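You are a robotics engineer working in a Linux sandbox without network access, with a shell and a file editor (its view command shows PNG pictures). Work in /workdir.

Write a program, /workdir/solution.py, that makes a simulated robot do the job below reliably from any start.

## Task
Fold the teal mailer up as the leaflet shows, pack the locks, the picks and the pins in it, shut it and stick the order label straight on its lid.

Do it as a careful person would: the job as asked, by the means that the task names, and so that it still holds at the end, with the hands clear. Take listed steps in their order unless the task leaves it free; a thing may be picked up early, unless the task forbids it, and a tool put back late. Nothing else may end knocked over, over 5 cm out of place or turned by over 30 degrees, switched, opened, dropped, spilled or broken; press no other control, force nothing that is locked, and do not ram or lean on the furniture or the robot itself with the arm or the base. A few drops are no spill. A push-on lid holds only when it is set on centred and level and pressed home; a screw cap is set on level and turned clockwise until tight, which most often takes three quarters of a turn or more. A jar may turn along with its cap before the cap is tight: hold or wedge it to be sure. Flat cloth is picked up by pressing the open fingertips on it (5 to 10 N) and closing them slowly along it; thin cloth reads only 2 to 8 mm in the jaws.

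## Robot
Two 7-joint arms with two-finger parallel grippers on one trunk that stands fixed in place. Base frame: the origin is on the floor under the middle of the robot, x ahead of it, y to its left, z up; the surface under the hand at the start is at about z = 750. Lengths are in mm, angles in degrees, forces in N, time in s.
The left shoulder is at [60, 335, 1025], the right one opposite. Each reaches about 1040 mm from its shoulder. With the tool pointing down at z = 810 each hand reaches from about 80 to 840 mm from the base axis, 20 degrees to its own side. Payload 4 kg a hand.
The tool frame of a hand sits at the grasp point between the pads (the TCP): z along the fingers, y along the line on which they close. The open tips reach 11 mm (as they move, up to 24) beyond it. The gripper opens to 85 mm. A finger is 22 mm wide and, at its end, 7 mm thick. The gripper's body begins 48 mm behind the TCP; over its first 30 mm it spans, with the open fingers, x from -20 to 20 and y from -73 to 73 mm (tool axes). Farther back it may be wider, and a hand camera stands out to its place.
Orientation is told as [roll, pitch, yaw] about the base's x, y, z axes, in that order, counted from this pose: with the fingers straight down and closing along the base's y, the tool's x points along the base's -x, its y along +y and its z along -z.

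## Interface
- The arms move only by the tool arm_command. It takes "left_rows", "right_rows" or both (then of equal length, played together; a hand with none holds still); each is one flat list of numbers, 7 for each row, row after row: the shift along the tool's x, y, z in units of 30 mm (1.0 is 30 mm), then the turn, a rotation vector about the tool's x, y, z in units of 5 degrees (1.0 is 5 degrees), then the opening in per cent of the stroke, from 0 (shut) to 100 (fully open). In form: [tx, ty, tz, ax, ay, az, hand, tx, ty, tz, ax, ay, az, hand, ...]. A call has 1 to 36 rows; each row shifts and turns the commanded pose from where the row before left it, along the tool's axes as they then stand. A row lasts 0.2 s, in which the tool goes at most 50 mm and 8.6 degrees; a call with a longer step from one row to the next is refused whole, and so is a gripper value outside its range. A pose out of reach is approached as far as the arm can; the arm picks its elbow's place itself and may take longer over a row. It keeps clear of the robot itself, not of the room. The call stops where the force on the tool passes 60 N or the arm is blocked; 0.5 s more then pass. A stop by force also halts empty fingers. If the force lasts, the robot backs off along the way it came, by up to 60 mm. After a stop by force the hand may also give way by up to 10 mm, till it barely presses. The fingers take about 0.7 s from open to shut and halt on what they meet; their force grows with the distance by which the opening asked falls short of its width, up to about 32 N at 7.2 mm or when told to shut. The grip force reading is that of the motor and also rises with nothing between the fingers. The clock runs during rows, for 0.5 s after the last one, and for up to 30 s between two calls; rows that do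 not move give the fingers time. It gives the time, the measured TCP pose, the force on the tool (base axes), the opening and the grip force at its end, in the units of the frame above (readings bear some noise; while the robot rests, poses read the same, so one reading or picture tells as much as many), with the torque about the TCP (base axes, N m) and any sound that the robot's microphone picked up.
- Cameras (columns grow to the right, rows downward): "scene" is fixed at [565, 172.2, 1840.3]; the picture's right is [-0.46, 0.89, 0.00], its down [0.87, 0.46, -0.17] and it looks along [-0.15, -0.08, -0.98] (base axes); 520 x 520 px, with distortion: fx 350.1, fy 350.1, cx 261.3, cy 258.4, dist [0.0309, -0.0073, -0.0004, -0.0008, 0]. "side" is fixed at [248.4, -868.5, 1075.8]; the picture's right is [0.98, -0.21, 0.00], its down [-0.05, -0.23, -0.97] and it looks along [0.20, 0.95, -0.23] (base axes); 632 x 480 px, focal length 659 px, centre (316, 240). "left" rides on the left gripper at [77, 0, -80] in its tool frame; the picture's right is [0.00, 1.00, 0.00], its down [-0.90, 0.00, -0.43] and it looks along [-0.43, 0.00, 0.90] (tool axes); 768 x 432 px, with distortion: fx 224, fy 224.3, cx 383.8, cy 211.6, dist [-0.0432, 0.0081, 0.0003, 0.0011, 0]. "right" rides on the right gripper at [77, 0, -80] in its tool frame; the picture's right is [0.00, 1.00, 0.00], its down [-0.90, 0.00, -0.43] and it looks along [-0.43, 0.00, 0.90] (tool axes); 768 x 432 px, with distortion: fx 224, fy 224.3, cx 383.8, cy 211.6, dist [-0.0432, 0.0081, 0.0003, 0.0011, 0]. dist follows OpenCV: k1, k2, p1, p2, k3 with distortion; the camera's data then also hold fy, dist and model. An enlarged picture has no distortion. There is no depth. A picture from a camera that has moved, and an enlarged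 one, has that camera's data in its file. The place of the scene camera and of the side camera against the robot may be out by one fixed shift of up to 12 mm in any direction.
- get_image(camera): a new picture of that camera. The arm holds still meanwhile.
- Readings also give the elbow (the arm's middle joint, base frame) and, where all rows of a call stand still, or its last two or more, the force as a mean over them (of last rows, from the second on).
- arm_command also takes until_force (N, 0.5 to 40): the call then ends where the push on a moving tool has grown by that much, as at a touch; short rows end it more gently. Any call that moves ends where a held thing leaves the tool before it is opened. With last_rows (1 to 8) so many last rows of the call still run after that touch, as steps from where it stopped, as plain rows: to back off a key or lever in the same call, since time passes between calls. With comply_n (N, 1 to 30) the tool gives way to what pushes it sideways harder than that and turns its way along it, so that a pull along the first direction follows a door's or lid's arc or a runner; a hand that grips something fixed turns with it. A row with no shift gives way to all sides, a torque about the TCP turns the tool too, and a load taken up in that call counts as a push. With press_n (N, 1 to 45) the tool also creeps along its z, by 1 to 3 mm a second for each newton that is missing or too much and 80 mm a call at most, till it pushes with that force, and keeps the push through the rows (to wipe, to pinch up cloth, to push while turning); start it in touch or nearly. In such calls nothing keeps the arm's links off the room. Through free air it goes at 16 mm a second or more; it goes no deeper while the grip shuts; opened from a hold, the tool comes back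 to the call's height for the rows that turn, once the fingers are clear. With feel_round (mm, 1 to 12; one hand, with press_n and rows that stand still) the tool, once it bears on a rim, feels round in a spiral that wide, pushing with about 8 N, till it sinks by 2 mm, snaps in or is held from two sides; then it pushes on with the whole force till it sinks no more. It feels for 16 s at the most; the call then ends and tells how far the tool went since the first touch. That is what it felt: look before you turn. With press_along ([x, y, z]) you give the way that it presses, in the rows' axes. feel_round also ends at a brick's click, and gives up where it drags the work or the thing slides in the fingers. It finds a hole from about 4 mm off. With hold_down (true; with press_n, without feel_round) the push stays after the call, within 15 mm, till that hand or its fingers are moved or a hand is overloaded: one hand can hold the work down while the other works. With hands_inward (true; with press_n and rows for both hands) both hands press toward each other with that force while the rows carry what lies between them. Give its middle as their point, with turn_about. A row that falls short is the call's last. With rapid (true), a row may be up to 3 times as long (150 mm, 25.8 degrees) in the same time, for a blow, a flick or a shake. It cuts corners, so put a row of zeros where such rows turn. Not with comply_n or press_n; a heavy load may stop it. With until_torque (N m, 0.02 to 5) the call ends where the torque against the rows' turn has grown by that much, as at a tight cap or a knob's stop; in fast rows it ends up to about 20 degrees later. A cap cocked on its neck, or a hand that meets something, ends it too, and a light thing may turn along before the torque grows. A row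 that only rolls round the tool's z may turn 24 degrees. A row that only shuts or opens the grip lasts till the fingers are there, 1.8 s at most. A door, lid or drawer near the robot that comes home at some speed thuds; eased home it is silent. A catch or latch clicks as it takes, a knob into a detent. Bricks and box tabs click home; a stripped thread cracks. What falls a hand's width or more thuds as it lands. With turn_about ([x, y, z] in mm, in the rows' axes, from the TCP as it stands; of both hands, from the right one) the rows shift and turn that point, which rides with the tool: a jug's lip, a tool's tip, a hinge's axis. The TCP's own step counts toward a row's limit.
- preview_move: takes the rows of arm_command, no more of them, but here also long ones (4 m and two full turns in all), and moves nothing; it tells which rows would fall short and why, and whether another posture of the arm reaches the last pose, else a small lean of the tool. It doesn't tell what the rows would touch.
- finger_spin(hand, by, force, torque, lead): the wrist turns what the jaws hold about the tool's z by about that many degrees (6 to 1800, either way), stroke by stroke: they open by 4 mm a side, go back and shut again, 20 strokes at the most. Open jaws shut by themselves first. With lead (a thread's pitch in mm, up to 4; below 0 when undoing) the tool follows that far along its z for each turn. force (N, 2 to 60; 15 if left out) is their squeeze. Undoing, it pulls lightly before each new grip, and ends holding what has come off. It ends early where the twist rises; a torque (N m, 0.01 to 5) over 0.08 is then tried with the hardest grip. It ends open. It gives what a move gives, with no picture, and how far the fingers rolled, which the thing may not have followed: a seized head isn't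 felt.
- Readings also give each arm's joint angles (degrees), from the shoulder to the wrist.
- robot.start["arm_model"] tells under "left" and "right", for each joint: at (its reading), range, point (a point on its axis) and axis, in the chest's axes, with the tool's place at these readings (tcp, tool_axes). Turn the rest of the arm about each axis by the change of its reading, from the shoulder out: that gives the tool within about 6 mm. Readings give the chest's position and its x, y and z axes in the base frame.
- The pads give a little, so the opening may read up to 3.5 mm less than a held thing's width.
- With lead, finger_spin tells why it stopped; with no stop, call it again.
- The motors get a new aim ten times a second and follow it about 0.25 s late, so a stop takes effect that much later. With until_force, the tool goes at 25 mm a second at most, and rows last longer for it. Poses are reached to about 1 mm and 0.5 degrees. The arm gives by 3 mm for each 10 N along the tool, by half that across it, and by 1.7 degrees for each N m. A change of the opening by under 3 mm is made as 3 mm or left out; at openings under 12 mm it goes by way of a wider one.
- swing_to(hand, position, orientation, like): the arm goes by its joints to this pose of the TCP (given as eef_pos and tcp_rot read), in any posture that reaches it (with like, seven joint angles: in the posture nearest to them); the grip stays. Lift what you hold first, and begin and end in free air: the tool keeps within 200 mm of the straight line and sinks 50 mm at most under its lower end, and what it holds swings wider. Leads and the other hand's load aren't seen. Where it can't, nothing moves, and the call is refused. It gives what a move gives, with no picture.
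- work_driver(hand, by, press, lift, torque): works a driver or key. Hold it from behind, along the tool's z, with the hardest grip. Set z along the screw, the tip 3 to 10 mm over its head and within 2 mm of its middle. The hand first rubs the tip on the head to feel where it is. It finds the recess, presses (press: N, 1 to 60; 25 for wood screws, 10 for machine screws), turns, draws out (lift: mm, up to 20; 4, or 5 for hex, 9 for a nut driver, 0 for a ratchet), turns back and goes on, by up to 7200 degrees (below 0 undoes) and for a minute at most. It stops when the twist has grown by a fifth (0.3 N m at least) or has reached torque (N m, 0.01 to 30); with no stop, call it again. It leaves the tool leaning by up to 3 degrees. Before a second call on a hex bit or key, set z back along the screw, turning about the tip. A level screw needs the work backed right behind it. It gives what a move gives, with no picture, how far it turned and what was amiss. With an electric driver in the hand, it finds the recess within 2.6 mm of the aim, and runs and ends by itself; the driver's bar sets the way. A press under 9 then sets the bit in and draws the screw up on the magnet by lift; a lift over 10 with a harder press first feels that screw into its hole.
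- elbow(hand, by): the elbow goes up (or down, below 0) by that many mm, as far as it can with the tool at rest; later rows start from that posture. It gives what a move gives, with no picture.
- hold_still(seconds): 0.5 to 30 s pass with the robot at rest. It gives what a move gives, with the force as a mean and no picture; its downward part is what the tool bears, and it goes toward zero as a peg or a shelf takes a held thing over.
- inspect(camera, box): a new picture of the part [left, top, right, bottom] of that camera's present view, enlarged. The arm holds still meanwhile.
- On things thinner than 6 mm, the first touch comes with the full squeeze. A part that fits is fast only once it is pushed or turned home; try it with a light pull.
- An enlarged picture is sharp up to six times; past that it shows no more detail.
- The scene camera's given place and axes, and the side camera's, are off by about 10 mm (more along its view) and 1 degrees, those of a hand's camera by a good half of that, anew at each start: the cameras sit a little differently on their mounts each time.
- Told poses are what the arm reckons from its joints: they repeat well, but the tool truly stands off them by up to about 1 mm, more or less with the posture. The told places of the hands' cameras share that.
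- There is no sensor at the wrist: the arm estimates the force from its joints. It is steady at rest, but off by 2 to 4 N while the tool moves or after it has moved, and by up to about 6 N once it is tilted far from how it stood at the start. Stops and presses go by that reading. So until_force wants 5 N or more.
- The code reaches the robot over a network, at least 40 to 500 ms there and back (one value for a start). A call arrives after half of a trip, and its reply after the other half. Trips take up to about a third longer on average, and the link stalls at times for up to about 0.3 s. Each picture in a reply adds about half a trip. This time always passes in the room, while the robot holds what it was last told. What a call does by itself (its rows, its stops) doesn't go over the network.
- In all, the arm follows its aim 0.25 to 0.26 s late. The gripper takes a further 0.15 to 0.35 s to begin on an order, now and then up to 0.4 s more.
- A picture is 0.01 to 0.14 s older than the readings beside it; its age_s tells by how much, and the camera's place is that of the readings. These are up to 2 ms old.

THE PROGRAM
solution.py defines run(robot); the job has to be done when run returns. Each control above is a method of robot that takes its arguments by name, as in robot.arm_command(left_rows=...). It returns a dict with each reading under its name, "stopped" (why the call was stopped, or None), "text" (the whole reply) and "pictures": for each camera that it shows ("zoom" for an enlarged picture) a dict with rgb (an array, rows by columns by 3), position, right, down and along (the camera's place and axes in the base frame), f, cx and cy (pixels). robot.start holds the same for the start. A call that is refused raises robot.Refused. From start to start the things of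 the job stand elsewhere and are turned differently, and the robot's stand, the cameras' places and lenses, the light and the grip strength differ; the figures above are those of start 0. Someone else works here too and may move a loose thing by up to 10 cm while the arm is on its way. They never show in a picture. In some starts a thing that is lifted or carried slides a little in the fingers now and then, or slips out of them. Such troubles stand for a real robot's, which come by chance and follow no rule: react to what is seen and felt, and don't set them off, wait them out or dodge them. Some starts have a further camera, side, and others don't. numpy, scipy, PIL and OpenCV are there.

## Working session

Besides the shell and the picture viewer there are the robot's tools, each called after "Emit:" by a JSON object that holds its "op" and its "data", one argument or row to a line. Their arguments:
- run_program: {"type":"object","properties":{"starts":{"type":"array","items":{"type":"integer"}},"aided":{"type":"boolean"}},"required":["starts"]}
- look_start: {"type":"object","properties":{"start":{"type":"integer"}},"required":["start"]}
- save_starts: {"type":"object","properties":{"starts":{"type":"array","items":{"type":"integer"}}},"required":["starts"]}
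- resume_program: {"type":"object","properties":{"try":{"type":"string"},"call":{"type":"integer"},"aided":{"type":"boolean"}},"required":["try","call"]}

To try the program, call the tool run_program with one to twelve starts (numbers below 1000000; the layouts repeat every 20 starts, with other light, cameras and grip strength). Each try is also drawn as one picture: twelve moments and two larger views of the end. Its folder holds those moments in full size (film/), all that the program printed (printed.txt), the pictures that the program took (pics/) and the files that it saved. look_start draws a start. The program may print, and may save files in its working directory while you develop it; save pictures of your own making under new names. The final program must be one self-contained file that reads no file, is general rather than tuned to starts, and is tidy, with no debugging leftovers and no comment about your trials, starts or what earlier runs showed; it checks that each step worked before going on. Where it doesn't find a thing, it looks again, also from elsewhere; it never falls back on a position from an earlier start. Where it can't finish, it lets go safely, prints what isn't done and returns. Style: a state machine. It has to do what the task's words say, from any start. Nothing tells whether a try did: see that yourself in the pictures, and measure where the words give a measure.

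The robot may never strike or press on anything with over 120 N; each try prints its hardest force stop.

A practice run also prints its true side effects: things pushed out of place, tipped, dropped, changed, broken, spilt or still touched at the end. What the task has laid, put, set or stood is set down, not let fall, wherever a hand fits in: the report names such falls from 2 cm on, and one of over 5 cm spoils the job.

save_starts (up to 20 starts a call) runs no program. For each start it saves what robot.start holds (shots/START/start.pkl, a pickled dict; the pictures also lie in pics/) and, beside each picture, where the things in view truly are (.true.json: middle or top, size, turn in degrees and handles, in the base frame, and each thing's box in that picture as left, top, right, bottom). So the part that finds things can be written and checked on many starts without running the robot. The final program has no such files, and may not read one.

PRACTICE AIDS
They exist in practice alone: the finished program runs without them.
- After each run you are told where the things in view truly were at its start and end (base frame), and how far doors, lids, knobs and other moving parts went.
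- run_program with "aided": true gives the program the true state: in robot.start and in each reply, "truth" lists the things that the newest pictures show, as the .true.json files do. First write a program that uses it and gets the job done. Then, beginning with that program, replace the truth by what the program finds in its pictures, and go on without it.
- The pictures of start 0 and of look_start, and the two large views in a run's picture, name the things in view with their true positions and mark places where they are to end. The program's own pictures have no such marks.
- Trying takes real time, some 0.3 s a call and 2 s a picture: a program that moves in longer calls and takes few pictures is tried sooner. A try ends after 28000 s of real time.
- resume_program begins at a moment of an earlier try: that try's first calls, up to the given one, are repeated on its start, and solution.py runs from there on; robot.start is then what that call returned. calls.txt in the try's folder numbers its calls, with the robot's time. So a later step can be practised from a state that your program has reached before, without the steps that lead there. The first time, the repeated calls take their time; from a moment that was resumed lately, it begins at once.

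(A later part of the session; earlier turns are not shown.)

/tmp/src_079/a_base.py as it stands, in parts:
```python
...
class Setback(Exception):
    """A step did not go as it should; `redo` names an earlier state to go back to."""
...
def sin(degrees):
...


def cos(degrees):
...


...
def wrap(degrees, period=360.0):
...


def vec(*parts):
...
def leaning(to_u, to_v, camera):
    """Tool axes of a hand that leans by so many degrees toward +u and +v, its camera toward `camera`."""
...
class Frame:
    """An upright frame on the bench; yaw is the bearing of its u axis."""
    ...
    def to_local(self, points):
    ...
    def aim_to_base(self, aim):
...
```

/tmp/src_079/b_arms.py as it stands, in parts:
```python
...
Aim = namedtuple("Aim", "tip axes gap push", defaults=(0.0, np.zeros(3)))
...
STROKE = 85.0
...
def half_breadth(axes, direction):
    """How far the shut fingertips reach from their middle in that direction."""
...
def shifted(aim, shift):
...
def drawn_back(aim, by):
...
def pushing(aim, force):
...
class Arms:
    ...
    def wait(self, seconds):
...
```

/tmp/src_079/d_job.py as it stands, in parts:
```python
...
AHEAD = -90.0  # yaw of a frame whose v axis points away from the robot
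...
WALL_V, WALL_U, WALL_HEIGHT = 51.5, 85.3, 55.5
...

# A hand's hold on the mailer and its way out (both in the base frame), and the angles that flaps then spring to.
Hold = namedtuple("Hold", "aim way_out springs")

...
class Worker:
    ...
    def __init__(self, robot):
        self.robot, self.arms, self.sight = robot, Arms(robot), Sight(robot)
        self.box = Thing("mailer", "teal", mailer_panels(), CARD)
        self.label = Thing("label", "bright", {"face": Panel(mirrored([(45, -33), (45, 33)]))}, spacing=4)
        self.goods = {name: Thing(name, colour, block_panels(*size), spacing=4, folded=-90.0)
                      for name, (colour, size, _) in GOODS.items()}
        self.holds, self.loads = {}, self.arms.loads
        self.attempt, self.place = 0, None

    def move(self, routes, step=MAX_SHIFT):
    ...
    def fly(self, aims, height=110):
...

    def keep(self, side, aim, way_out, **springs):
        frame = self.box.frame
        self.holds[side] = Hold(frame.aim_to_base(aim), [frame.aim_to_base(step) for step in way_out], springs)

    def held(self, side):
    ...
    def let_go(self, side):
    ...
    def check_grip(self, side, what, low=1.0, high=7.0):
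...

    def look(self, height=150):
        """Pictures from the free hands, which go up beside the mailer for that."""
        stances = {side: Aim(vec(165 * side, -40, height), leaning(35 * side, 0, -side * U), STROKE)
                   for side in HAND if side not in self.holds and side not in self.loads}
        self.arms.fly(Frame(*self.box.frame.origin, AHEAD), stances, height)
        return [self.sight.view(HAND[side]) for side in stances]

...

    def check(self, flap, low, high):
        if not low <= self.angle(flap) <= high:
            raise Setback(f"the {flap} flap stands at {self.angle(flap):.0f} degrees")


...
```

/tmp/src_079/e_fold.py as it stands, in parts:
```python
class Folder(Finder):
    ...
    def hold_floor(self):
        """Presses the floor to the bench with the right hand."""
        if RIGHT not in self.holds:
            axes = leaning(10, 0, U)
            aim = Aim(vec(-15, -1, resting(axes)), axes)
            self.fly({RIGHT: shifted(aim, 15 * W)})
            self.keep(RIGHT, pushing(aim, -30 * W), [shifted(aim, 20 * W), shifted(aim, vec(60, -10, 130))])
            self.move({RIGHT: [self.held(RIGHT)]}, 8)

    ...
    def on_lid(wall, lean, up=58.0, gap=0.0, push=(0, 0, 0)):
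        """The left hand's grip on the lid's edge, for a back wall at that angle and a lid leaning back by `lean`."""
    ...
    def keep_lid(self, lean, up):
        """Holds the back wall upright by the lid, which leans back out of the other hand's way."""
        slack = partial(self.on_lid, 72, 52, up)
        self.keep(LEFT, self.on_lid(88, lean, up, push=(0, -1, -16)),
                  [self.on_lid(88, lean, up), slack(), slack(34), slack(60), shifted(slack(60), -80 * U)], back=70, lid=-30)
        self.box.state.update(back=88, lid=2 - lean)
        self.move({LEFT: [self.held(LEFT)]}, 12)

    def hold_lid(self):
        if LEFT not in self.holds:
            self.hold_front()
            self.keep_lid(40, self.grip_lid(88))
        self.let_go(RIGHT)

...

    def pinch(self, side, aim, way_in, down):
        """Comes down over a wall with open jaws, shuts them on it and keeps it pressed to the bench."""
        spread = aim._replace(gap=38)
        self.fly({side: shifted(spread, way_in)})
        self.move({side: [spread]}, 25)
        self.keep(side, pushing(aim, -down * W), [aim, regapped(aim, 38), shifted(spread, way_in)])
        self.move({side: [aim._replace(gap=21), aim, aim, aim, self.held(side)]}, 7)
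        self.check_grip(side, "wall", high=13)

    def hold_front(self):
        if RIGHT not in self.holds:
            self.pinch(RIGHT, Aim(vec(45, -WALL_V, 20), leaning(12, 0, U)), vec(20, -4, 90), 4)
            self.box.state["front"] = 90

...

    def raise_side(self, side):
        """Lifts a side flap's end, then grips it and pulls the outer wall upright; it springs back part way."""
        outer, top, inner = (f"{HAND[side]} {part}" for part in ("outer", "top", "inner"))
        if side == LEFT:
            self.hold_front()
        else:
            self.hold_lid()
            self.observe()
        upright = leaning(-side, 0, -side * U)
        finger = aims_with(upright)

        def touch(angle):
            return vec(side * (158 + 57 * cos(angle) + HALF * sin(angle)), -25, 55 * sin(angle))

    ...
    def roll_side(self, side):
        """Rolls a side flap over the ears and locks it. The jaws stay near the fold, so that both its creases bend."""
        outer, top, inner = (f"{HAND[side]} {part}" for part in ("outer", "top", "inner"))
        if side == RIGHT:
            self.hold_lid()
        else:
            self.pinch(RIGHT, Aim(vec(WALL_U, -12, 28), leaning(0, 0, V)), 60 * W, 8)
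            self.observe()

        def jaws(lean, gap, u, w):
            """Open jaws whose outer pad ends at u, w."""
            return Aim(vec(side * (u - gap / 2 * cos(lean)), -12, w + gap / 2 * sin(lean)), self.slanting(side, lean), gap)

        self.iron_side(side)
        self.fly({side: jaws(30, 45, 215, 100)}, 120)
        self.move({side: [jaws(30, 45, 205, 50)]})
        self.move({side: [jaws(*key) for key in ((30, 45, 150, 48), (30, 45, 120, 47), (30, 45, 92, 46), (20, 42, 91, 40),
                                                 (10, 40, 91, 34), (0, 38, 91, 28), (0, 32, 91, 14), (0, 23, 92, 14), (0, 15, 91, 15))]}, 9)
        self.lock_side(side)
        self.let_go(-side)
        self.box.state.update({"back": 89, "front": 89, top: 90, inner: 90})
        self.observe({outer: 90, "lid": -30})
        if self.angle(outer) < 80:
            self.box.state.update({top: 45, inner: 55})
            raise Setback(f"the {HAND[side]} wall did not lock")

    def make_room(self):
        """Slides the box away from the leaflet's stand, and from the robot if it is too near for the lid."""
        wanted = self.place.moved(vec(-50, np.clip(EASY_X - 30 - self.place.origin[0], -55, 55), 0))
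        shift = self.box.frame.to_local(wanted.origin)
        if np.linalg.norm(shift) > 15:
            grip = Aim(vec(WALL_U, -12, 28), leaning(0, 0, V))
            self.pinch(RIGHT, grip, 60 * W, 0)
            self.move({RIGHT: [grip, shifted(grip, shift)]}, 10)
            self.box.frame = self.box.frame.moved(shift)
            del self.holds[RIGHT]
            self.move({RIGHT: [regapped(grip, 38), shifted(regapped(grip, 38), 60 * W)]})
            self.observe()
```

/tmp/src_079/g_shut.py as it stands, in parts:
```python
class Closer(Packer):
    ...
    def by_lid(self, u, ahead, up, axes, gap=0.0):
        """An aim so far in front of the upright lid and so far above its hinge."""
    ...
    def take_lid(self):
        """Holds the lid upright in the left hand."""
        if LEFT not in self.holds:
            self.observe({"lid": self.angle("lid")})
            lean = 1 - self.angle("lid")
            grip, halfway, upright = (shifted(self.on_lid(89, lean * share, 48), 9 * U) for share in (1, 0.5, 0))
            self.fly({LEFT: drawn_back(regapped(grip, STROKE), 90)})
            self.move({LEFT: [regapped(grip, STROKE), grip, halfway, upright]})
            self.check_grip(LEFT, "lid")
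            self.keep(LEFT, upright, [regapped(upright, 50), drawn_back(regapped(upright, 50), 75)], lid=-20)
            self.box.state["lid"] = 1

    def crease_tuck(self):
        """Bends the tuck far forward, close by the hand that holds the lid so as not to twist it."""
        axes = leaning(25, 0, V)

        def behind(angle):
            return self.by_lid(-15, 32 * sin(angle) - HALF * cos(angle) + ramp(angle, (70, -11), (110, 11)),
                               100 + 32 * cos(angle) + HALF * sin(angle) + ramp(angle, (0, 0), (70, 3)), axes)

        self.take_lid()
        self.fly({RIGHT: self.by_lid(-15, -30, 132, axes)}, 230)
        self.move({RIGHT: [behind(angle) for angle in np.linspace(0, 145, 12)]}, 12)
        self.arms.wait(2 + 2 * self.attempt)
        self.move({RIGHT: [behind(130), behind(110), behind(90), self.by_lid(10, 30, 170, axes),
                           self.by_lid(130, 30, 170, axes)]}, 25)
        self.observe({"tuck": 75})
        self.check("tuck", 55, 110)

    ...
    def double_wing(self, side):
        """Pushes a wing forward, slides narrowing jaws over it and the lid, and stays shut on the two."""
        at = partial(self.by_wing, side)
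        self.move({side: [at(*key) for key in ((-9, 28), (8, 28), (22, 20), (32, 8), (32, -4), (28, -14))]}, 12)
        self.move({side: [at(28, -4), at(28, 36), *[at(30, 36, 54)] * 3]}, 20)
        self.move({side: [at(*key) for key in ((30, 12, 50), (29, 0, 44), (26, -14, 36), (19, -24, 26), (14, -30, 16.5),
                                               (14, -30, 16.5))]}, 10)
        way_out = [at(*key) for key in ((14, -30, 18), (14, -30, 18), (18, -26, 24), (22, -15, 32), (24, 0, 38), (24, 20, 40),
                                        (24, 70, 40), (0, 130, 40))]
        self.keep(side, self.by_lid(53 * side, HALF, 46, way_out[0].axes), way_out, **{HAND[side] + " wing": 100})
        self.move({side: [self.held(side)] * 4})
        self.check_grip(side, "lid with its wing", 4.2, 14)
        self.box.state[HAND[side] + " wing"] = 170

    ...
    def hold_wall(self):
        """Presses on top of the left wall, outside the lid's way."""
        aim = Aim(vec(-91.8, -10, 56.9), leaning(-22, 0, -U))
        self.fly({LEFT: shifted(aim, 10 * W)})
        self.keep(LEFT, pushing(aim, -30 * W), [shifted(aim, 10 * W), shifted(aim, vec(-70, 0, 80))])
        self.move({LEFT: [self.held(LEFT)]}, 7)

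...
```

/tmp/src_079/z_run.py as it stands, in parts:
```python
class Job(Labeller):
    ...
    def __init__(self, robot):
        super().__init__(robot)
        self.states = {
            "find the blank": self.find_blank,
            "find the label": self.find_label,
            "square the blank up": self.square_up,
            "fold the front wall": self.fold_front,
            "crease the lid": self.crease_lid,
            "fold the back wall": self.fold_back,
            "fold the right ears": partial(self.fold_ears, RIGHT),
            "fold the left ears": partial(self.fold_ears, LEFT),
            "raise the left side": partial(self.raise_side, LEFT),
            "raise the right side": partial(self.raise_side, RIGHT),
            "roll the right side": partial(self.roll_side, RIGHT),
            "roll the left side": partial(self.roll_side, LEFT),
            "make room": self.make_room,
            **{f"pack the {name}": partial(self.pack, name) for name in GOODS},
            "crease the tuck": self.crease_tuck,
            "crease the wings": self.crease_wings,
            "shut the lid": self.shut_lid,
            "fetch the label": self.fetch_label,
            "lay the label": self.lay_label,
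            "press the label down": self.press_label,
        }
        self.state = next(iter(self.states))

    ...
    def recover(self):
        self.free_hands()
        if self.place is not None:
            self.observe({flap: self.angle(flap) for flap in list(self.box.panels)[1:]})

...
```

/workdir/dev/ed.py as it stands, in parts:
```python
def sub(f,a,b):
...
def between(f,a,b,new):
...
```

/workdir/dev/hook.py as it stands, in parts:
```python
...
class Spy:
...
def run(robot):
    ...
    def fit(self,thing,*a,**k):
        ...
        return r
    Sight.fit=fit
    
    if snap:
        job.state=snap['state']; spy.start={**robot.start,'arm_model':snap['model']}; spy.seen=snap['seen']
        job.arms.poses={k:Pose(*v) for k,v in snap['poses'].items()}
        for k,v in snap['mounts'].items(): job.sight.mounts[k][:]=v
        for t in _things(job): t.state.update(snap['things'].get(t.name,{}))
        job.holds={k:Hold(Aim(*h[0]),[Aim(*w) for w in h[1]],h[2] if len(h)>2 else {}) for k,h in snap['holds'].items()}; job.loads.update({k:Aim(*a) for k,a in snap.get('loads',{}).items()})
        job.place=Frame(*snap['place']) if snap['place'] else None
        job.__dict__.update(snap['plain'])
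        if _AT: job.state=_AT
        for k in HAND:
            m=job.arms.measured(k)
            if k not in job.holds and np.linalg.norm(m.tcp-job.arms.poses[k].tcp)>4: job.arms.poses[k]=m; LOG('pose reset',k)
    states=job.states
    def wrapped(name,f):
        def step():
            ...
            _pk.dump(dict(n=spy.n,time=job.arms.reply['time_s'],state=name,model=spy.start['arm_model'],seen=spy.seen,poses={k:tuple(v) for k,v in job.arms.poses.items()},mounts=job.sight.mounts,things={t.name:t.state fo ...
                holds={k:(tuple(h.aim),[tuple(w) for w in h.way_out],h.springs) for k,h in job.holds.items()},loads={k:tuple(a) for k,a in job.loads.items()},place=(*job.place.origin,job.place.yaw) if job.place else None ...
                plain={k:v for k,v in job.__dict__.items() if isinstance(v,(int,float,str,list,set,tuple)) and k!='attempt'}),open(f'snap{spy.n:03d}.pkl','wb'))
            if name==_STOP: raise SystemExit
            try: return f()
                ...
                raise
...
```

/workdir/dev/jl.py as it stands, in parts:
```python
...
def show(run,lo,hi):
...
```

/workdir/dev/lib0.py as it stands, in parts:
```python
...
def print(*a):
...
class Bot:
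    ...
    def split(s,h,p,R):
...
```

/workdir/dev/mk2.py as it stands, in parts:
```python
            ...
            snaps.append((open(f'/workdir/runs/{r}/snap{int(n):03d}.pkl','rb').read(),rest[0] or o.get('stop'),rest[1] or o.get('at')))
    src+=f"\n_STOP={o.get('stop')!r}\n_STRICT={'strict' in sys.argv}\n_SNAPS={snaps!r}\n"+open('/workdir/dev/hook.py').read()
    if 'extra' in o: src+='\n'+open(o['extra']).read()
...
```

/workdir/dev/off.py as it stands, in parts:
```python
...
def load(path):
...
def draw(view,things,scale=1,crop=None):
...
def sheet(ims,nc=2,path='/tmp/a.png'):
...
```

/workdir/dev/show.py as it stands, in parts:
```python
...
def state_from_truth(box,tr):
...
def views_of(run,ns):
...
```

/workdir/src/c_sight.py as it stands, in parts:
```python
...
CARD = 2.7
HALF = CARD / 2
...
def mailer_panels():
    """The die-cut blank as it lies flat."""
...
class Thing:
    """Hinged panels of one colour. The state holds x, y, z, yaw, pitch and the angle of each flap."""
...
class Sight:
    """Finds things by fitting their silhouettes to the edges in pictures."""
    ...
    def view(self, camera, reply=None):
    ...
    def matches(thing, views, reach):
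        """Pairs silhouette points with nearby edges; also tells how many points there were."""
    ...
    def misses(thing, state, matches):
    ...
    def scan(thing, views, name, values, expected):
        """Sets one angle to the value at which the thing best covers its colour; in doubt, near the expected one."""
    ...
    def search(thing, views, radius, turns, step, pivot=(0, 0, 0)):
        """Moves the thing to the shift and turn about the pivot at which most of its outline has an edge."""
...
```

```bash
cd /workdir; grep -n "keep(\|pinch(\|hold_front\|hold_lid\|Hold(" src/*.py | cut -c1-150; cat > /tmp/e.py <<'E'
exec(open('/workdir/dev/ed.py').read())
f='src/d_job.py'
sub(f,'''# A hand's hold on the mailer and its way out (both in the base frame), and the angles that flaps then spring to.
Hold = namedtuple("Hold", "aim way_out springs")''','''# A hand's hold on a part of the mailer, its way out (both in the base frame), and the angles that flaps then spring to.
Hold = namedtuple("Hold", "part aim way_out springs")''')
sub(f,'''        self.holds, self.loads = {}, self.arms.loads
''','''        self.holds, self.loads = {}, self.arms.loads
        self.locked = set()  # flaps that can no longer move
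''')
sub(f,'''    def keep(self, side, aim, way_out, **springs):
        frame = self.box.frame
        self.holds[side] = Hold(frame.aim_to_base(aim), [frame.aim_to_base(step) for step in way_out], springs)
''','''    def keep(self, side, part, aim, way_out, **springs):
        frame = self.box.frame
        self.holds[side] = Hold(part, frame.aim_to_base(aim), [frame.aim_to_base(step) for step in way_out], springs)

    def holding(self, side, part):
        return side in self.holds and self.holds[side].part == part
''')
between(f,'    def look(self, height=150):','    def check(self, flap','''    def look(self, ahead=-40, lean=35):
        """Pictures from the free hands, which go up beside the mailer for that."""
        stances = {side: Aim(vec(165 * side, ahead, 150), leaning(lean * side, 0, -side * U), STROKE)
                   for side in HAND if side not in self.holds and side not in self.loads}
        self.arms.fly(Frame(*self.box.frame.origin, AHEAD), stances, 150)
        return [self.sight.view(HAND[side]) for side in stances]

    def observe(self, expected=None, **stance):
        """Finds the mailer anew, and the angles of the flaps that should now stand about as expected."""
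        box, expected = self.box, expected or {}
        box.state.update(expected)
        bent = {flap: 4 for flap in list(box.panels)[1:] if abs(box.state[flap]) > 3 and flap not in self.locked}
        doubts = {"x": 5, "y": 5, "yaw": 3, **bent, **dict.fromkeys(expected, 8)}
        before, views = dict(box.state), self.look(**stance)
        for radius, swing in ((0, 0), (30, 20), (130, 48)):
            box.state.update(before)
            if radius:
                self.sight.search(box, views, radius, np.arange(-swing, swing + 1, 4), 3 + radius / 40)
            for flap, angle in [*expected.items()] * 2:
                self.sight.scan(box, views, flap, np.arange(min(angle - 30, 0), max(angle + 50, 100), 5), angle)
            if self.sight.fit(box, views, doubts, (8, 4, 2)) > 0.45:
                return
        box.state.update(before)
        raise Setback("the mailer is not in sight")

''')
f='src/e_fold.py'
sub(f,'self.keep(RIGHT, pushing(aim, -30 * W)','self.keep(RIGHT, "floor", pushing(aim, -30 * W)')
sub(f,'self.keep(LEFT, self.on_lid(88, lean, up, push=(0, -1, -16)),','self.keep(LEFT, "lid", self.on_lid(88, lean, up, push=(0, -1, -16)),')
sub(f,'''        if LEFT not in self.holds:
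            self.hold_front()
            self.keep_lid''','''        if not self.holding(LEFT, "lid"):
            self.hold_front(RIGHT)
            self.keep_lid''')
sub(f,'def pinch(self, side, aim, way_in, down):','def pinch(self, side, part, aim, way_in, down):')
sub(f,'self.keep(side, pushing(aim, -down * W)','self.keep(side, part, pushing(aim, -down * W)')
sub(f,'self.check_grip(side, "wall", high=13)','self.check_grip(side, part, high=13)')
between(f,'    def hold_front(self):','    def raise_side','''    def hold_front(self, side):
        """Holds the front wall in that hand, and frees the other."""
        if not self.holding(side, "front wall"):
            if self.holding(LEFT, "lid"):
                self.let_go(LEFT)
                self.observe({"back": 70, "lid": -30})
            self.pinch(side, "front wall", Aim(vec(45 * side, -WALL_V, 20), leaning(12 * side, 0, side * U)),
                       vec(20 * side, -4, 90), 4)
            self.box.state["front"] = 90
        self.let_go(-side)

    def fold_ear(self, side, wall):
        """Sweeps one ear of the front or back wall inward, far past square, while the other hand holds the box."""
        if (side, wall) == (RIGHT, "back"):
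            self.hold_lid()
        else:
            self.hold_front(-side)
        end, lean, first, camera = (1, 40, 0, V / 5 - side * U) if wall == "back" else (-1, 20, -25, side * U)
        ear, axes = f"{HAND[side]} {wall} ear", leaning(lean * side, 0, camera)
        up = vec(0, end * cos(self.angle(wall)), sin(self.angle(wall)))
        inward, outward = end * np.cross(U, up), side * U
        root = vec(85 * side, WALL_V * end, HALF) + up * (5 + 11 * sin(lean))

        def behind(angle):
            away = outward * sin(angle) - inward * cos(angle)
            tip = root + 33 * (outward * cos(angle) + inward * sin(angle)) + away * (HALF + half_breadth(axes, away))
            return Aim(vec(*tip[:2], max(tip[2], 6 + 11 * sin(lean))), axes)

        start = shifted(behind(first), vec(4 * side, 16 * end, 0))
        clear = shifted(start, vec(4 * side, 14 * min(end, 0), 0))
        self.fly({side: drawn_back(clear, 110)})
        self.move({side: [clear, start]})
        self.move({side: [behind(angle) for angle in np.linspace(first, 158, 14)]}, 14)
        self.arms.wait(3 + 2 * self.attempt)
        self.move({side: [behind(angle) for angle in (137, 116, 95, 75)] + [drawn_back(behind(75), 60)]}, 20)
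        self.observe({ear: 86}, ahead=-40 * end)
        self.check(ear, 70, 135)

''')
sub(f,'''        if side == LEFT:
            self.hold_front()
''','''        if side == LEFT:
            self.hold_front(RIGHT)
''')
sub(f,'self.pinch(RIGHT, Aim(vec(WALL_U, -12, 28)','self.pinch(RIGHT, "right wall", Aim(vec(WALL_U, -12, 28)')
sub(f,'self.pinch(RIGHT, grip, 60 * W, 0)','self.pinch(RIGHT, "right wall", grip, 60 * W, 0)')
sub(f,'''            raise Setback(f"the {HAND[side]} wall did not lock")
''','''            raise Setback(f"the {HAND[side]} wall did not lock")
        walls = {"front": 90, "back": 90, outer: 90, top: 90, inner: 90, f"{HAND[side]} front ear": 90, f"{HAND[side]} back ear": 90}
        self.box.state.update(walls)
        self.locked.update(walls)
''')
f='src/g_shut.py'
sub(f,'self.keep(LEFT, upright,','self.keep(LEFT, "lid", upright,')
sub(f,'self.keep(side, self.by_lid(53','self.keep(side, "wing", self.by_lid(53')
sub(f,'self.keep(LEFT, pushing(aim, -30 * W)','self.keep(LEFT, "left wall", pushing(aim, -30 * W)')
sub(f,'self.observe({"tuck": 75})','self.observe({"tuck": 75}, ahead=60, lean=55)')
f='src/z_run.py'
sub(f,'''            "fold the right ears": partial(self.fold_ears, RIGHT),
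            "fold the left ears": partial(self.fold_ears, LEFT),
''','''            **{f"fold the {HAND[side]} {wall} ear": partial(self.fold_ear, side, wall)
               for side in (RIGHT, LEFT) for wall in ("back", "front")},
''')
sub(f,'''            self.observe({flap: self.angle(flap) for flap in list(self.box.panels)[1:]})''','''            self.observe({flap: self.angle(flap) for flap in ("front", "back", "lid", "left outer", "right outer")
                          if flap not in self.locked})''')
f='dev/hook.py'
sub(f,"Hold(Aim(*h[0]),[Aim(*w) for w in h[1]],h[2] if len(h)>2 else {})","Hold(h[3] if len(h)>3 else 'lid' if k<0 else 'front wall',Aim(*h[0]),[Aim(*w) for w in h[1]],h[2])")
sub(f,"[tuple(w) for w in h.way_out],h.springs)","[tuple(w) for w in h.way_out],h.springs,h.part)")
E
python3 /tmp/e.py; python3 dev/mk2.py
cat > /tmp/t5.py <<'E'
exec(open('/workdir/dev/show.py').read().split("if __name__")[0])
# erected box: pose error with free or locked walls
res=[]
for run in sorted(glob.glob('/workdir/runs/07[019]*')):
    fs=sorted(glob.glob(run+'/view*.pkl')); ns=[int(f[-7:-4]) for f in fs]; cnt=0
    for n in ns:
        if n+1 not in ns: continue
        d=pickle.load(open(f'{run}/view{n+1:03d}.pkl','rb'))
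        if d['where']!='observe' or d['state']['left inner']<80 or d['state']['left outer']<80 or cnt>3: continue
        vs,d=views_of(run.split('/')[-1],[n,n+1]); row=[]; cnt+=1
        for lock in (0,1,2):
            box=Thing('m','teal',mailer_panels(),CARD); box.state.update(d['state'])
            walls=[k for k in list(box.panels)[1:] if not any(w in k for w in('lid','tuck','wing'))]
            if lock: box.state.update(dict.fromkeys(walls,90))
            if lock==2: box.state.update({k:a for k in walls for w,a in(('outer',89),('top',94),('inner',86)) if w in k})
            bent={k:4 for k in list(box.panels)[1:] if abs(box.state[k])>3 and not(lock and k in walls)}
            r=Sight(None).fit(box,vs,{'x':5,'y':5,'yaw':3,**bent},(8,4,2)); x=d['truth']['teal mailer']; c=box.frame.to_local(x['centre'])
            row+=[c[0],c[1],wrap(x['yaw']-box.frame.yaw),r]
        res.append(row)
res=np.array(res); np.set_printoptions(precision=2); print(len(res)); print(res.mean(0).reshape(3,4)); print(res.std(0).reshape(3,4)); print(res.min(0).reshape(3,4))
E
python3 /tmp/t5.py
```

```text
src/d_job.py:50:    def keep(self, side, aim, way_out, **springs):
src/d_job.py:52:        self.holds[side] = Hold(frame.aim_to_base(aim), [frame.aim_to_base(step) for step in way_out], springs)
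src/e_fold.py:58:            self.keep(RIGHT, pushing(aim, -30 * W), [shifted(aim, 20 * W), shifted(aim, vec(60, -10, 130))])
src/e_fold.py:105:        self.keep(LEFT, self.on_lid(88, lean, up, push=(0, -1, -16)),
src/e_fold.py:110:    def hold_lid(self):
src/e_fold.py:112:            self.hold_front()
src/e_fold.py:134:    def pinch(self, side, aim, way_in, down):
src/e_fold.py:139:        self.keep(side, pushing(aim, -down * W), [aim, regapped(aim, 38), shifted(spread, way_in)])
src/e_fold.py:143:    def hold_front(self):
src/e_fold.py:145:            self.pinch(RIGHT, Aim(vec(45, -WALL_V, 20), leaning(12, 0, U)), vec(20, -4, 90), 4)
src/e_fold.py:172:            self.hold_lid()
src/e_fold.py:174:            self.hold_front()
src/e_fold.py:187:            self.hold_front()
src/e_fold.py:189:            self.hold_lid()
src/e_fold.py:255:            self.hold_lid()
src/e_fold.py:257:            self.pinch(RIGHT, Aim(vec(WALL_U, -12, 28), leaning(0, 0, V)), 60 * W, 8)
src/e_fold.py:283:            self.pinch(RIGHT, grip, 60 * W, 0)
src/g_shut.py:20:            self.keep(LEFT, upright, [regapped(upright, 50), drawn_back(regapped(upright, 50), 75)], lid=-20)
src/g_shut.py:53:        self.keep(side, self.by_lid(53 * side, HALF, 46, way_out[0].axes), way_out, **{HAND[side] + " wing": 100})
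src/g_shut.py:75:        self.keep(LEFT, pushing(aim, -30 * W), [shifted(aim, 10 * W), shifted(aim, vec(-70, 0, 80))])
49
[[ 0.53 -0.87 -0.14  0.67]
 [ 0.44 -1.21 -0.09  0.62]
 [ 0.41 -1.09 -0.09  0.62]]
[[0.78 1.39 0.47 0.04]
 [0.74 0.84 0.5  0.05]
 [0.71 0.89 0.51 0.05]]
[[-1.11 -3.47 -1.04  0.56]
 [-1.2  -3.24 -1.02  0.49]
 [-1.18 -3.06 -1.03  0.49]]
```

```bash
cd /workdir; cat >> /tmp/t5.py <<'E'
E
cat > /tmp/t6.py <<'E'
exec(open('/workdir/dev/show.py').read().split("if __name__")[0])
from collections import defaultdict
acc=defaultdict(list); ims=[]
for run in sorted(glob.glob('/workdir/runs/07[019]*')):
    fs=sorted(glob.glob(run+'/view*.pkl')); ns=[int(f[-7:-4]) for f in fs]; cnt=0
    for n in ns:
        if n+1 not in ns: continue
        d=pickle.load(open(f'{run}/view{n+1:03d}.pkl','rb'))
        if d['where']!='observe' or d['state']['left inner']<80 or d['state']['left outer']<80 or cnt>0: continue
        vs,d=views_of(run.split('/')[-1],[n,n+1]); cnt+=1
        box=Thing('m','teal',mailer_panels(),CARD); box.state.update(d['state'])
        walls=[k for k in list(box.panels)[1:] if not any(w in k for w in('lid','tuck','wing'))]
        box.state.update(dict.fromkeys(walls,90))
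        bent={k:4 for k in list(box.panels)[1:] if abs(box.state[k])>3 and not(k in walls)}
        r=Sight(None).fit(box,vs,{'x':5,'y':5,'yaw':3,**bent},(8,4,2))
        if len(ims)<2 and r<.62: ims+=[draw(v,[box],2,20) for v in vs]
        ms,_=Sight.matches(box,vs,4)
        for m in ms:
            e=Sight.misses(box,box.state,[m])
            for k,x in zip(m.keys,e): acc[k].append(x)
for k,a in acc.items(): print(k,len(a),np.round(np.percentile(a,[10,50,90]),1))
sheet(ims,2)
E
python3 /tmp/t6.py
```

```text
floor 769 [-2.5 -0.8  0.6]
front 540 [-0.9  0.   1.1]
tuck 131 [-2.   0.   1.9]
left front ear 137 [-2.9 -1.1  1.2]
left wing 201 [-0.6  0.4  1.5]
left outer 515 [-2.4  0.3  1.9]
left top 151 [-1.1 -0.1  0.9]
right front ear 154 [-2.8 -2.   1.3]
right wing 193 [-0.5  0.7  2. ]
right outer 546 [-2.9  0.1  1.6]
right top 164 [-1.3 -0.6  0.5]
lid 1 [-4. -4. -4.]
right back ear 32 [-3.  -2.3 -1.9]
right inner 9 [-3.  -2.4 -1.5]
left inner 5 [-3.4 -3.  -2.1]
left back ear 10 [-3.  -2.5 -2.2]
```

View /tmp/a.png

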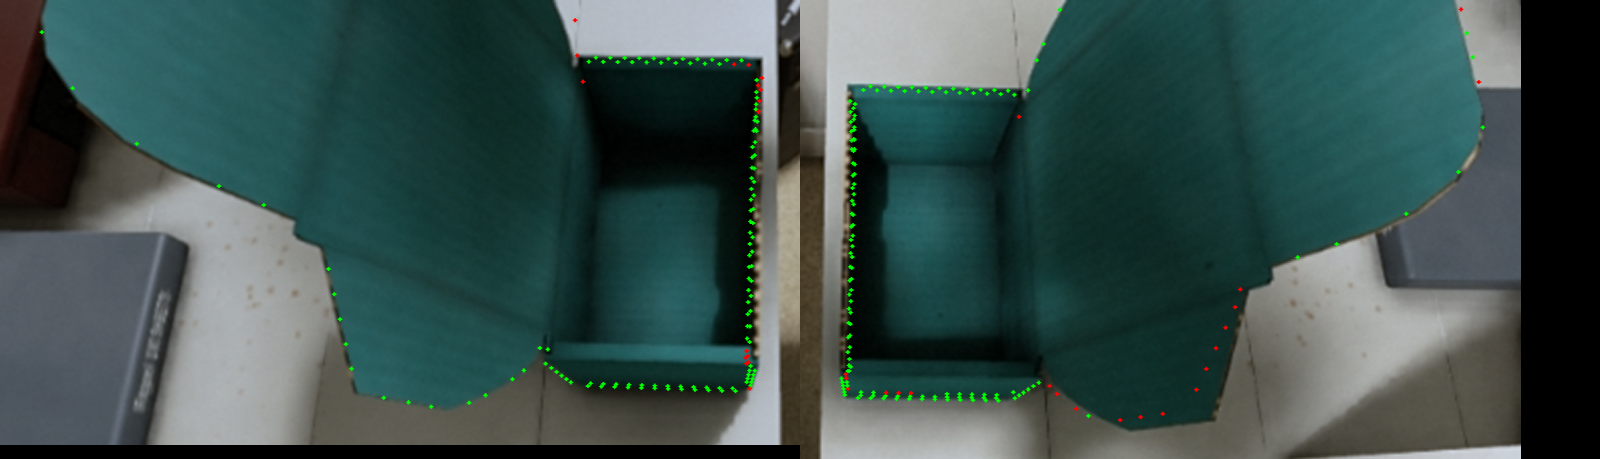

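```bash
cd /workdir; sed -i 's/for lock in (0,1,2)/for lock in (1,)/; s/reshape(3,4)/reshape(1,4)/g' /tmp/t5.py; for m in 2 1.2; do sed -i -E "s/view.ideal\(placed\) \+ [0-9.]+ \* outward/view.ideal(placed) + $m * outward/" src/c_sight.py; python3 /tmp/t5.py; done
```

```text
49
[[ 0.45 -1.14 -0.09  0.73]]
[[0.76 0.81 0.52 0.07]]
[[-1.23 -3.12 -1.05  0.58]]
49
[[ 0.46 -0.93 -0.1   0.8 ]]
[[0.73 0.78 0.52 0.08]]
[[-1.25 -2.88 -0.95  0.61]]
```

```bash
cd /workdir; cat > /tmp/t7.py <<'E'
exec(open('/workdir/dev/show.py').read().split("if __name__")[0])
from collections import defaultdict
acc=defaultdict(list)
for run in sorted(glob.glob('/workdir/runs/079*')):
    for f in sorted(glob.glob(run+'/view*.pkl'))[::2]:
        d=pickle.load(open(f,'rb'))
        if d['where']!='observe': continue
        vs,d=views_of(run.split('/')[-1],[int(f[-7:-4])]); s=d['state']
        stage='flat' if abs(s['front'])<5 else 'front' if s['back']<30 else 'ears' if s['left outer']<20 else 'sides' if s['left outer']<80 else 'shut' if s['lid']>70 else 'box'
        box=Thing('m','teal',mailer_panels(),CARD); box.state.update(s); state_from_truth(box,d['truth'])
        bent={k:4 for k in list(box.panels)[1:] if abs(box.state[k])>3}
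        r=Sight(None).fit(box,vs,{'x':5,'y':5,'yaw':3,**bent},(8,4,2)); x=d['truth']['teal mailer']; c=box.frame.to_local(x['centre'])
        acc[stage].append([c[0],c[1],wrap(x['yaw']-box.frame.yaw),r])
np.set_printoptions(precision=2)
for k,a in acc.items(): a=np.array(a); print(k,len(a),a.mean(0),a.std(0),a[:,3].min().round(2))
E
for m in 3 2 1.4; do echo $m; sed -i -E "s/view.ideal\(placed\) \+ [0-9.]+ \* outward/view.ideal(placed) + $m * outward/" src/c_sight.py; python3 /tmp/t7.py; done
```

```text
3
flat 26 [ 0.93 -0.02 -0.43  0.95] [0.96 0.51 0.47 0.04] 0.89
front 8 [ 0.77 -0.1  -0.13  0.88] [1.19 0.63 0.29 0.07] 0.77
ears 25 [ 0.4  -0.3  -0.17  0.72] [1.19 1.84 0.46 0.17] 0.43
sides 35 [ 0.62 -0.14 -0.07  0.68] [1.6  1.27 0.58 0.11] 0.47
box 60 [ 0.31 -1.35 -0.38  0.69] [0.95 1.94 0.54 0.04] 0.59
shut 3 [0.78 1.29 0.08 0.7 ] [0.17 0.32 0.03 0.02] 0.67
2
flat 26 [ 0.93 -0.02 -0.43  0.95] [0.96 0.51 0.47 0.04] 0.89
front 8 [ 0.77 -0.1  -0.13  0.88] [1.19 0.63 0.29 0.07] 0.76
ears 25 [ 0.4  -0.35 -0.19  0.74] [1.18 1.8  0.43 0.17] 0.42
sides 35 [ 0.69 -0.35 -0.06  0.7 ] [1.51 1.09 0.58 0.11] 0.45
box 60 [ 0.4  -1.78 -0.38  0.79] [1.01 1.55 0.53 0.03] 0.69
shut 3 [0.43 1.2  0.06 0.75] [0.86 0.23 0.07 0.03] 0.71
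1.4
flat 26 [ 0.92 -0.03 -0.43  0.95] [0.96 0.51 0.46 0.03] 0.9
front 8 [ 0.76 -0.19 -0.12  0.9 ] [1.2  0.58 0.29 0.08] 0.76
ears 25 [ 0.4  -0.27 -0.12  0.77] [1.22 1.29 0.64 0.18] 0.38
sides 35 [ 0.62 -0.66 -0.12  0.75] [1.26 1.01 0.53 0.14] 0.46
box 60 [ 0.45 -1.87 -0.36  0.79] [1.03 1.17 0.55 0.08] 0.52
shut 3 [0.34 0.86 0.27 0.89] [0.7  0.83 0.12 0.05] 0.84
```

```bash
cd /workdir; sed -i -E "s/view.ideal\(placed\) \+ [0-9.]+ \* outward/view.ideal(placed) + 1.5 * outward/" src/c_sight.py; for r in runs/0[67]*; do grep -q '^== fetch the label' $r/log.txt 2>/dev/null && (echo -n "$r "; awk '/^== shut the lid/{p=1} /^== fetch the label/{exit} p&&/SEEN/{l=$0} END{print l}' $r/log.txt | cut -c1-200); done; python3 dev/mk2.py
```

```text
runs/069_start16   SEEN mailer 0.67 1.2s err(-0.1,-1.6;0.9) Lfront_ear=84/89 Lback_ear=85/89 Linner=92/85 Rfront_ear=83/89 Rback_ear=84/89? Rwing=90/103 Rinner=92/87
runs/070_start4   SEEN mailer 0.72 1.1s err(0.9,-1.1;-0.1) front=94/89? Lfront_ear=85/89 Lback_ear=85/90? Linner=91/85 Rfront_ear=85/89 Rback_ear=84/89? Rwing=90/103 Rtop=95/84 Rinner=91/96
runs/071_start2   SEEN mailer 0.67 1.1s err(1.0,-0.9;-0.6) lid=86/90? Lfront_ear=83/89 Lback_ear=85/90? Linner=91/86 Rfront_ear=84/89 Rback_ear=85/89? Rwing=90/103 Rinner=91/87
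runs/075_start2   SEEN mailer 0.68 1.2s err(1.6,-0.9;-0.6) lid=81/91? Lfront_ear=83/89 Lback_ear=84/90? Linner=90/86 Rfront_ear=84/89 Rback_ear=84/89? Rwing=91/103 Rinner=92/87
runs/079_start103   SEEN mailer 0.69 1.1s err(0.3,1.8;0.2) lid=83/91? Lfront_ear=83/89 Lback_ear=84/90? Linner=93/85 Rback_ear=84/89? Rwing=90/103 Rinner=91/87
```

Emit:
{"op": "run_program", "data": {
  "starts": [107,102,110,111,112,114,116,119,109,113,115,105],
  "aided": true
}}

```text
start 107: the program ran to its end; ended at 806 s after 341 calls; force stops 0; side effects: none; picture: runs/080_start107/film.png
truly, at the start (base frame, mm): teal mailer middle [357.0, -20.0, 751.0], turned -117.0 degrees; locks middle [324.0, 264.0, 767.0], turned 158.0 degrees; teal mailer inside top [360.0, -22.0, 753.0], turned -117.0 degrees; picks middle [385.0, 391.0, 767.0], turned 160.0 degrees; pins middle [354.0, 327.0, 767.0], turned 151.0 degrees; order label middle [353.0, -414.0, 825.0], turned -90.0 degrees; parcel middle [542.0, 470.0, 785.0], turned -90.0 degrees; teal mailer tuck flap middle [562.0, -125.0, 751.0], turned to -0.0 degrees (shut 90.0, open 0.0); postal scale tare key middle [645.0, 402.0, 776.0], slid to -0.0 (shut 0.0, open 3.0); teal mailer lid middle [496.0, -91.0, 751.0], turned to -0.0 degrees (shut 90.0, open 0.0); teal mailer right lid wing middle [452.0, -178.0, 751.0], turned to 0.0 degrees (shut 90.0, open 0.0); label cassette middle [570.0, 270.0, 774.0], turned -90.0 degrees; teal mailer back wall middle [427.0, -56.0, 751.0], turned to -0.0 degrees (shut 90.0, open 0.0); teal mailer right back ear middle [377.0, -151.0, 751.0], turned to 0.0 degrees (shut 90.0, open 0.0); teal mailer left lid wing middle [540.0, -5.0, 751.0], turned to 0.0 degrees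 (shut 90.0, open 0.0); postal scale power key middle [645.0, 548.0, 776.0], slid to -0.0 (shut 0.0, open 3.0)
truly, at the end (base frame, mm): teal mailer middle [403.0, -39.0, 751.0], turned -93.0 degrees; locks middle [405.0, 11.0, 761.0], turned -3.0 degrees; teal mailer inside top [407.0, -40.0, 753.0], turned -93.0 degrees; picks middle [393.0, -79.0, 761.0], turned -3.0 degrees; pins middle [404.0, -33.0, 761.0], turned -3.0 degrees; order label middle [403.0, -60.0, 806.0], turned -93.0 degrees; teal mailer right wall top middle [399.0, -124.0, 806.0], turned to 92.0 degrees (shut 90.0, open 0.0); teal mailer left wall top middle [408.0, 46.0, 806.0], turned to 94.1 degrees (shut 90.0, open 0.0); teal mailer right front ear middle [369.0, -123.0, 778.0], turned to 89.4 degrees (shut 90.0, open 0.0); teal mailer right outer wall middle [398.0, -128.0, 779.0], turned to 89.5 degrees (shut 90.0, open 0.0); teal mailer left front ear middle [378.0, 47.0, 778.0], turned to 89.4 degrees (shut 90.0, open 0.0); teal mailer right inner wall middle [399.0, -121.0, 780.0], turned to 87.2 degrees (shut 90.0, open 0.0); teal mailer left outer wall middle [408.0, 49.0, 779.0], turned to 89.5 degrees (shut 90.0, open 0.0); teal mailer right lid wing middle [400.0, -112.0, 785.0], turned to 103.3 degrees (shut 90.0, open 0.0); teal mailer left lid wing middle [408.0, 37.0, 784.0], turned to 90.6 degrees (shut 90.0, open 0.0); teal mailer left inner wall middle [407.0, 42.0, 779.0], turned to 85.1 degrees (shut 90.0, open 0.0)
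truly, parts that move: teal mailer tuck flap turns from 90 (shut) to 0 (open) degrees: -0 at the start, -0 to 136.9 on the way, 88 at the end; postal scale tare key slides from 0 (shut) to 3 (open) mm: -0 at the start, -0 to -0 on the way, -0 at the end; teal mailer lid turns from 90 (shut) to 0 (open) degrees: -0 at the start, -75.8 to 92.4 on the way, 91.5 at the end; teal mailer right lid wing turns from 90 (shut) to 0 (open) degrees: 0 at the start, 0 to 172 on the way, 103.3 at the end; teal mailer back wall turns from 90 (shut) to 0 (open) degrees: -0 at the start, -0 to 137.1 on the way, 91.2 at the end; teal mailer right back ear turns from 90 (shut) to 0 (open) degrees: 0 at the start, -1.3 to 155.7 on the way, 89.4 at the end; teal mailer left lid wing turns from 90 (shut) to 0 (open) degrees: 0 at the start, -0.5 to 172 on the way, 90.6 at the end; postal scale power key slides from 0 (shut) to 3 (open) mm: -0 at the start, -0 to -0 on the way, -0 at the end
The mailer is folded, packed, shut and labelled.

start 102: the program ran to its end; ended at 830 s after 353 calls; force stops 1, the hardest at 60 N; side effects: none; picture: runs/080_start102/film.png
truly, at the start (base frame, mm): teal mailer middle [320.0, -35.0, 751.0], turned -117.0 degrees; locks middle [351.0, 356.0, 767.0], turned -8.0 degrees; teal mailer inside top [324.0, -37.0, 753.0], turned -117.0 degrees; picks middle [325.0, 218.0, 767.0], turned -6.0 degrees; pins middle [338.0, 287.0, 767.0], turned -15.0 degrees; order label middle [341.0, -412.0, 825.0], turned -90.0 degrees; teal mailer tuck flap middle [526.0, -138.0, 751.0], turned to -0.0 degrees (shut 90.0, open 0.0); teal mailer lid middle [460.0, -105.0, 751.0], turned to -0.0 degrees (shut 90.0, open 0.0); teal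 mailer right lid wing middle [417.0, -192.0, 751.0], turned to 0.0 degrees (shut 90.0, open 0.0); mailer leaflet middle [564.0, -420.0, 893.0], turned -91.0 degrees; teal mailer left lid wing middle [504.0, -19.0, 751.0], turned to 0.0 degrees (shut 90.0, open 0.0); heavy stapler lever middle [787.0, -15.0, 954.0], turned to -0.0 degrees (shut 0.0, open 32.0); teal mailer back wall middle [391.0, -71.0, 751.0], turned to -0.0 degrees (shut 90.0, open 0.0); label cassette middle [570.0, 270.0, 774.0], turned -90.0 degrees; teal mailer right back ear middle [342.0, -166.0, 751.0], turned to 0.0 degrees (shut 90.0, open 0.0); hole punch lever middle [829.0, -236.0, 929.0], turned to -0.0 degrees (shut 0.0, open 34.0)
truly, at the end (base frame, mm): teal mailer middle [387.0, -40.0, 751.0], turned -92.0 degrees; locks middle [385.0, 11.0, 761.0], turned 179.0 degrees; teal mailer inside top [391.0, -40.0, 753.0], turned -92.0 degrees; picks middle [378.0, -78.0, 761.0], turned 179.0 degrees; pins middle [384.0, -33.0, 761.0], turned 179.0 degrees; order label middle [389.0, -61.0, 806.0], turned -92.0 degrees; teal mailer right wall top middle [384.0, -125.0, 806.0], turned to 91.3 degrees (shut 90.0, open 0.0); teal mailer left wall top middle [390.0, 45.0, 806.0], turned to 94.2 degrees (shut 90.0, open 0.0); teal mailer right front ear middle [355.0, -124.0, 778.0], turned to 89.4 degrees (shut 90.0, open 0.0); teal mailer left front ear middle [360.0, 46.0, 778.0], turned to 89.4 degrees (shut 90.0, open 0.0); teal mailer right outer wall middle [384.0, -128.0, 779.0], turned to 89.5 degrees (shut 90.0, open 0.0); teal mailer left outer wall middle [390.0, 49.0, 779.0], turned to 89.5 degrees (shut 90.0, open 0.0); teal mailer right inner wall middle [384.0, -121.0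, 780.0], turned to 87.9 degrees (shut 90.0, open 0.0); teal mailer right lid wing middle [385.0, -112.0, 785.0], turned to 103.3 degrees (shut 90.0, open 0.0); teal mailer left lid wing middle [390.0, 37.0, 784.0], turned to 90.9 degrees (shut 90.0, open 0.0); teal mailer left inner wall middle [389.0, 41.0, 779.0], turned to 85.1 degrees (shut 90.0, open 0.0)
truly, parts that move: teal mailer tuck flap turns from 90 (shut) to 0 (open) degrees: -0 at the start, -0 to 137 on the way, 88 at the end; teal mailer lid turns from 90 (shut) to 0 (open) degrees: -0 at the start, -75.1 to 93.9 on the way, 91.5 at the end; teal mailer right lid wing turns from 90 (shut) to 0 (open) degrees: 0 at the start, 0 to 172 on the way, 103.3 at the end; teal mailer left lid wing turns from 90 (shut) to 0 (open) degrees: 0 at the start, -0.3 to 172 on the way, 90.9 at the end; heavy stapler lever turns from 0 (shut) to 32 (open) degrees: -0 at the start, -0 to -0 on the way, -0 at the end; teal mailer back wall turns from 90 (shut) to 0 (open) degrees: -0 at the start, -0 to 136.3 on the way, 91.2 at the end; teal mailer right back ear turns from 90 (shut) to 0 (open) degrees: 0 at the start, -1.3 to 157.7 on the way, 89.4 at the end; hole punch lever turns from 0 (shut) to 34 (open) degrees: -0 at the start, -0 to -0 on the way, -0 at the end
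Setback in 'roll the left side': stopped in row 16 (left hand): the force on the tool passed its limit at 60 N (the readings are from after the stop); the commanded pose is now the measured one
The mailer is folded, packed, shut and labelled.

start 110: the program ran to its end; ended at 759 s after 327 calls; force stops 0; side effects: none; picture: runs/080_start110/film.png
truly, at the start (base frame, mm): teal mailer middle [399.0, 42.0, 751.0], turned -103.0 degrees; locks middle [440.0, 478.0, 767.0], turned 11.0 degrees; teal mailer inside top [402.0, 41.0, 753.0], turned -103.0 degrees; picks middle [459.0, 339.0, 767.0], turned 13.0 degrees; pins middle [449.0, 408.0, 767.0], turned 4.0 degrees; order label middle [446.0, -309.0, 825.0], turned -89.0 degrees; goods board middle [449.0, 408.0, 754.0], turned 8.0 degrees; teal mailer right outer wall middle [373.0, -72.0, 751.0], turned to -0.0 degrees (shut 90.0, open 0.0); teal mailer right front ear middle [299.0, -46.0, 751.0], turned to -0.0 degrees (shut 90.0, open 0.0); teal mailer right wall top middle [367.0, -102.0, 751.0], turned to -0.0 degrees (shut 90.0, open 0.0); teal mailer front wall middle [322.0, 59.0, 751.0], turned to -0.0 degrees (shut 90.0, open 0.0); teal mailer right back ear middle [451.0, -80.0, 751.0], turned to 0.0 degrees (shut 90.0, open 0.0); teal mailer back wall middle [476.0, 24.0, 751.0], turned to -0.0 degrees (shut 90.0, open 0.0); teal mailer right inner wall middle [360.0, -131.0, 751.0], turned to 0.0 degrees (shut 90.0, open 0.0); parcel middle [642.0, 570.0, 785.0], turned -90.0 degrees; teal mailer right lid wing middle [531.0, -87.0, 751.0], turned to 0.0 degrees (shut 90.0, open 0.0)
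truly, at the end (base frame, mm): teal mailer middle [415.0, 63.0, 751.0], turned -95.0 degrees; locks middle [424.0, 111.0, 761.0], turned 174.0 degrees; teal mailer inside top [419.0, 63.0, 753.0], turned -95.0 degrees; picks middle [410.0, 21.0, 761.0], turned 174.0 degrees; pins middle [419.0, 67.0, 761.0], turned 174.0 degrees; order label middle [416.0, 42.0, 806.0], turned -93.0 degrees; teal mailer right wall top middle [407.0, -22.0, 806.0], turned to 92.0 degrees (shut 90.0, open 0.0); teal mailer left wall top middle [422.0, 148.0, 806.0], turned to 94.5 degrees (shut 90.0, open 0.0); teal mailer left front ear middle [393.0, 150.0, 778.0], turned to 89.4 degrees (shut 90.0, open 0.0); teal mailer right outer wall middle [407.0, -25.0, 779.0], turned to 89.5 degrees (shut 90.0, open 0.0); teal mailer left outer wall middle [422.0, 151.0, 779.0], turned to 89.5 degrees (shut 90.0, open 0.0); teal mailer right front ear middle [378.0, -19.0, 778.0], turned to 89.4 degrees (shut 90.0, open 0.0); teal mailer left lid wing middle [422.0, 140.0, 784.0], turned to 90.0 degrees (shut 90.0, open 0.0); teal mailer right inner wall middle [408.0, -18.0, 780.0], turned to 87.3 degrees (shut 90.0, open 0.0); teal mailer left inner wall middle [422.0, 144.0, 779.0], turned to 84.7 degrees (shut 90.0, open 0.0); teal mailer right lid wing middle [409.0, -9.0, 785.0], turned to 103.3 degrees (shut 90.0, open 0.0)
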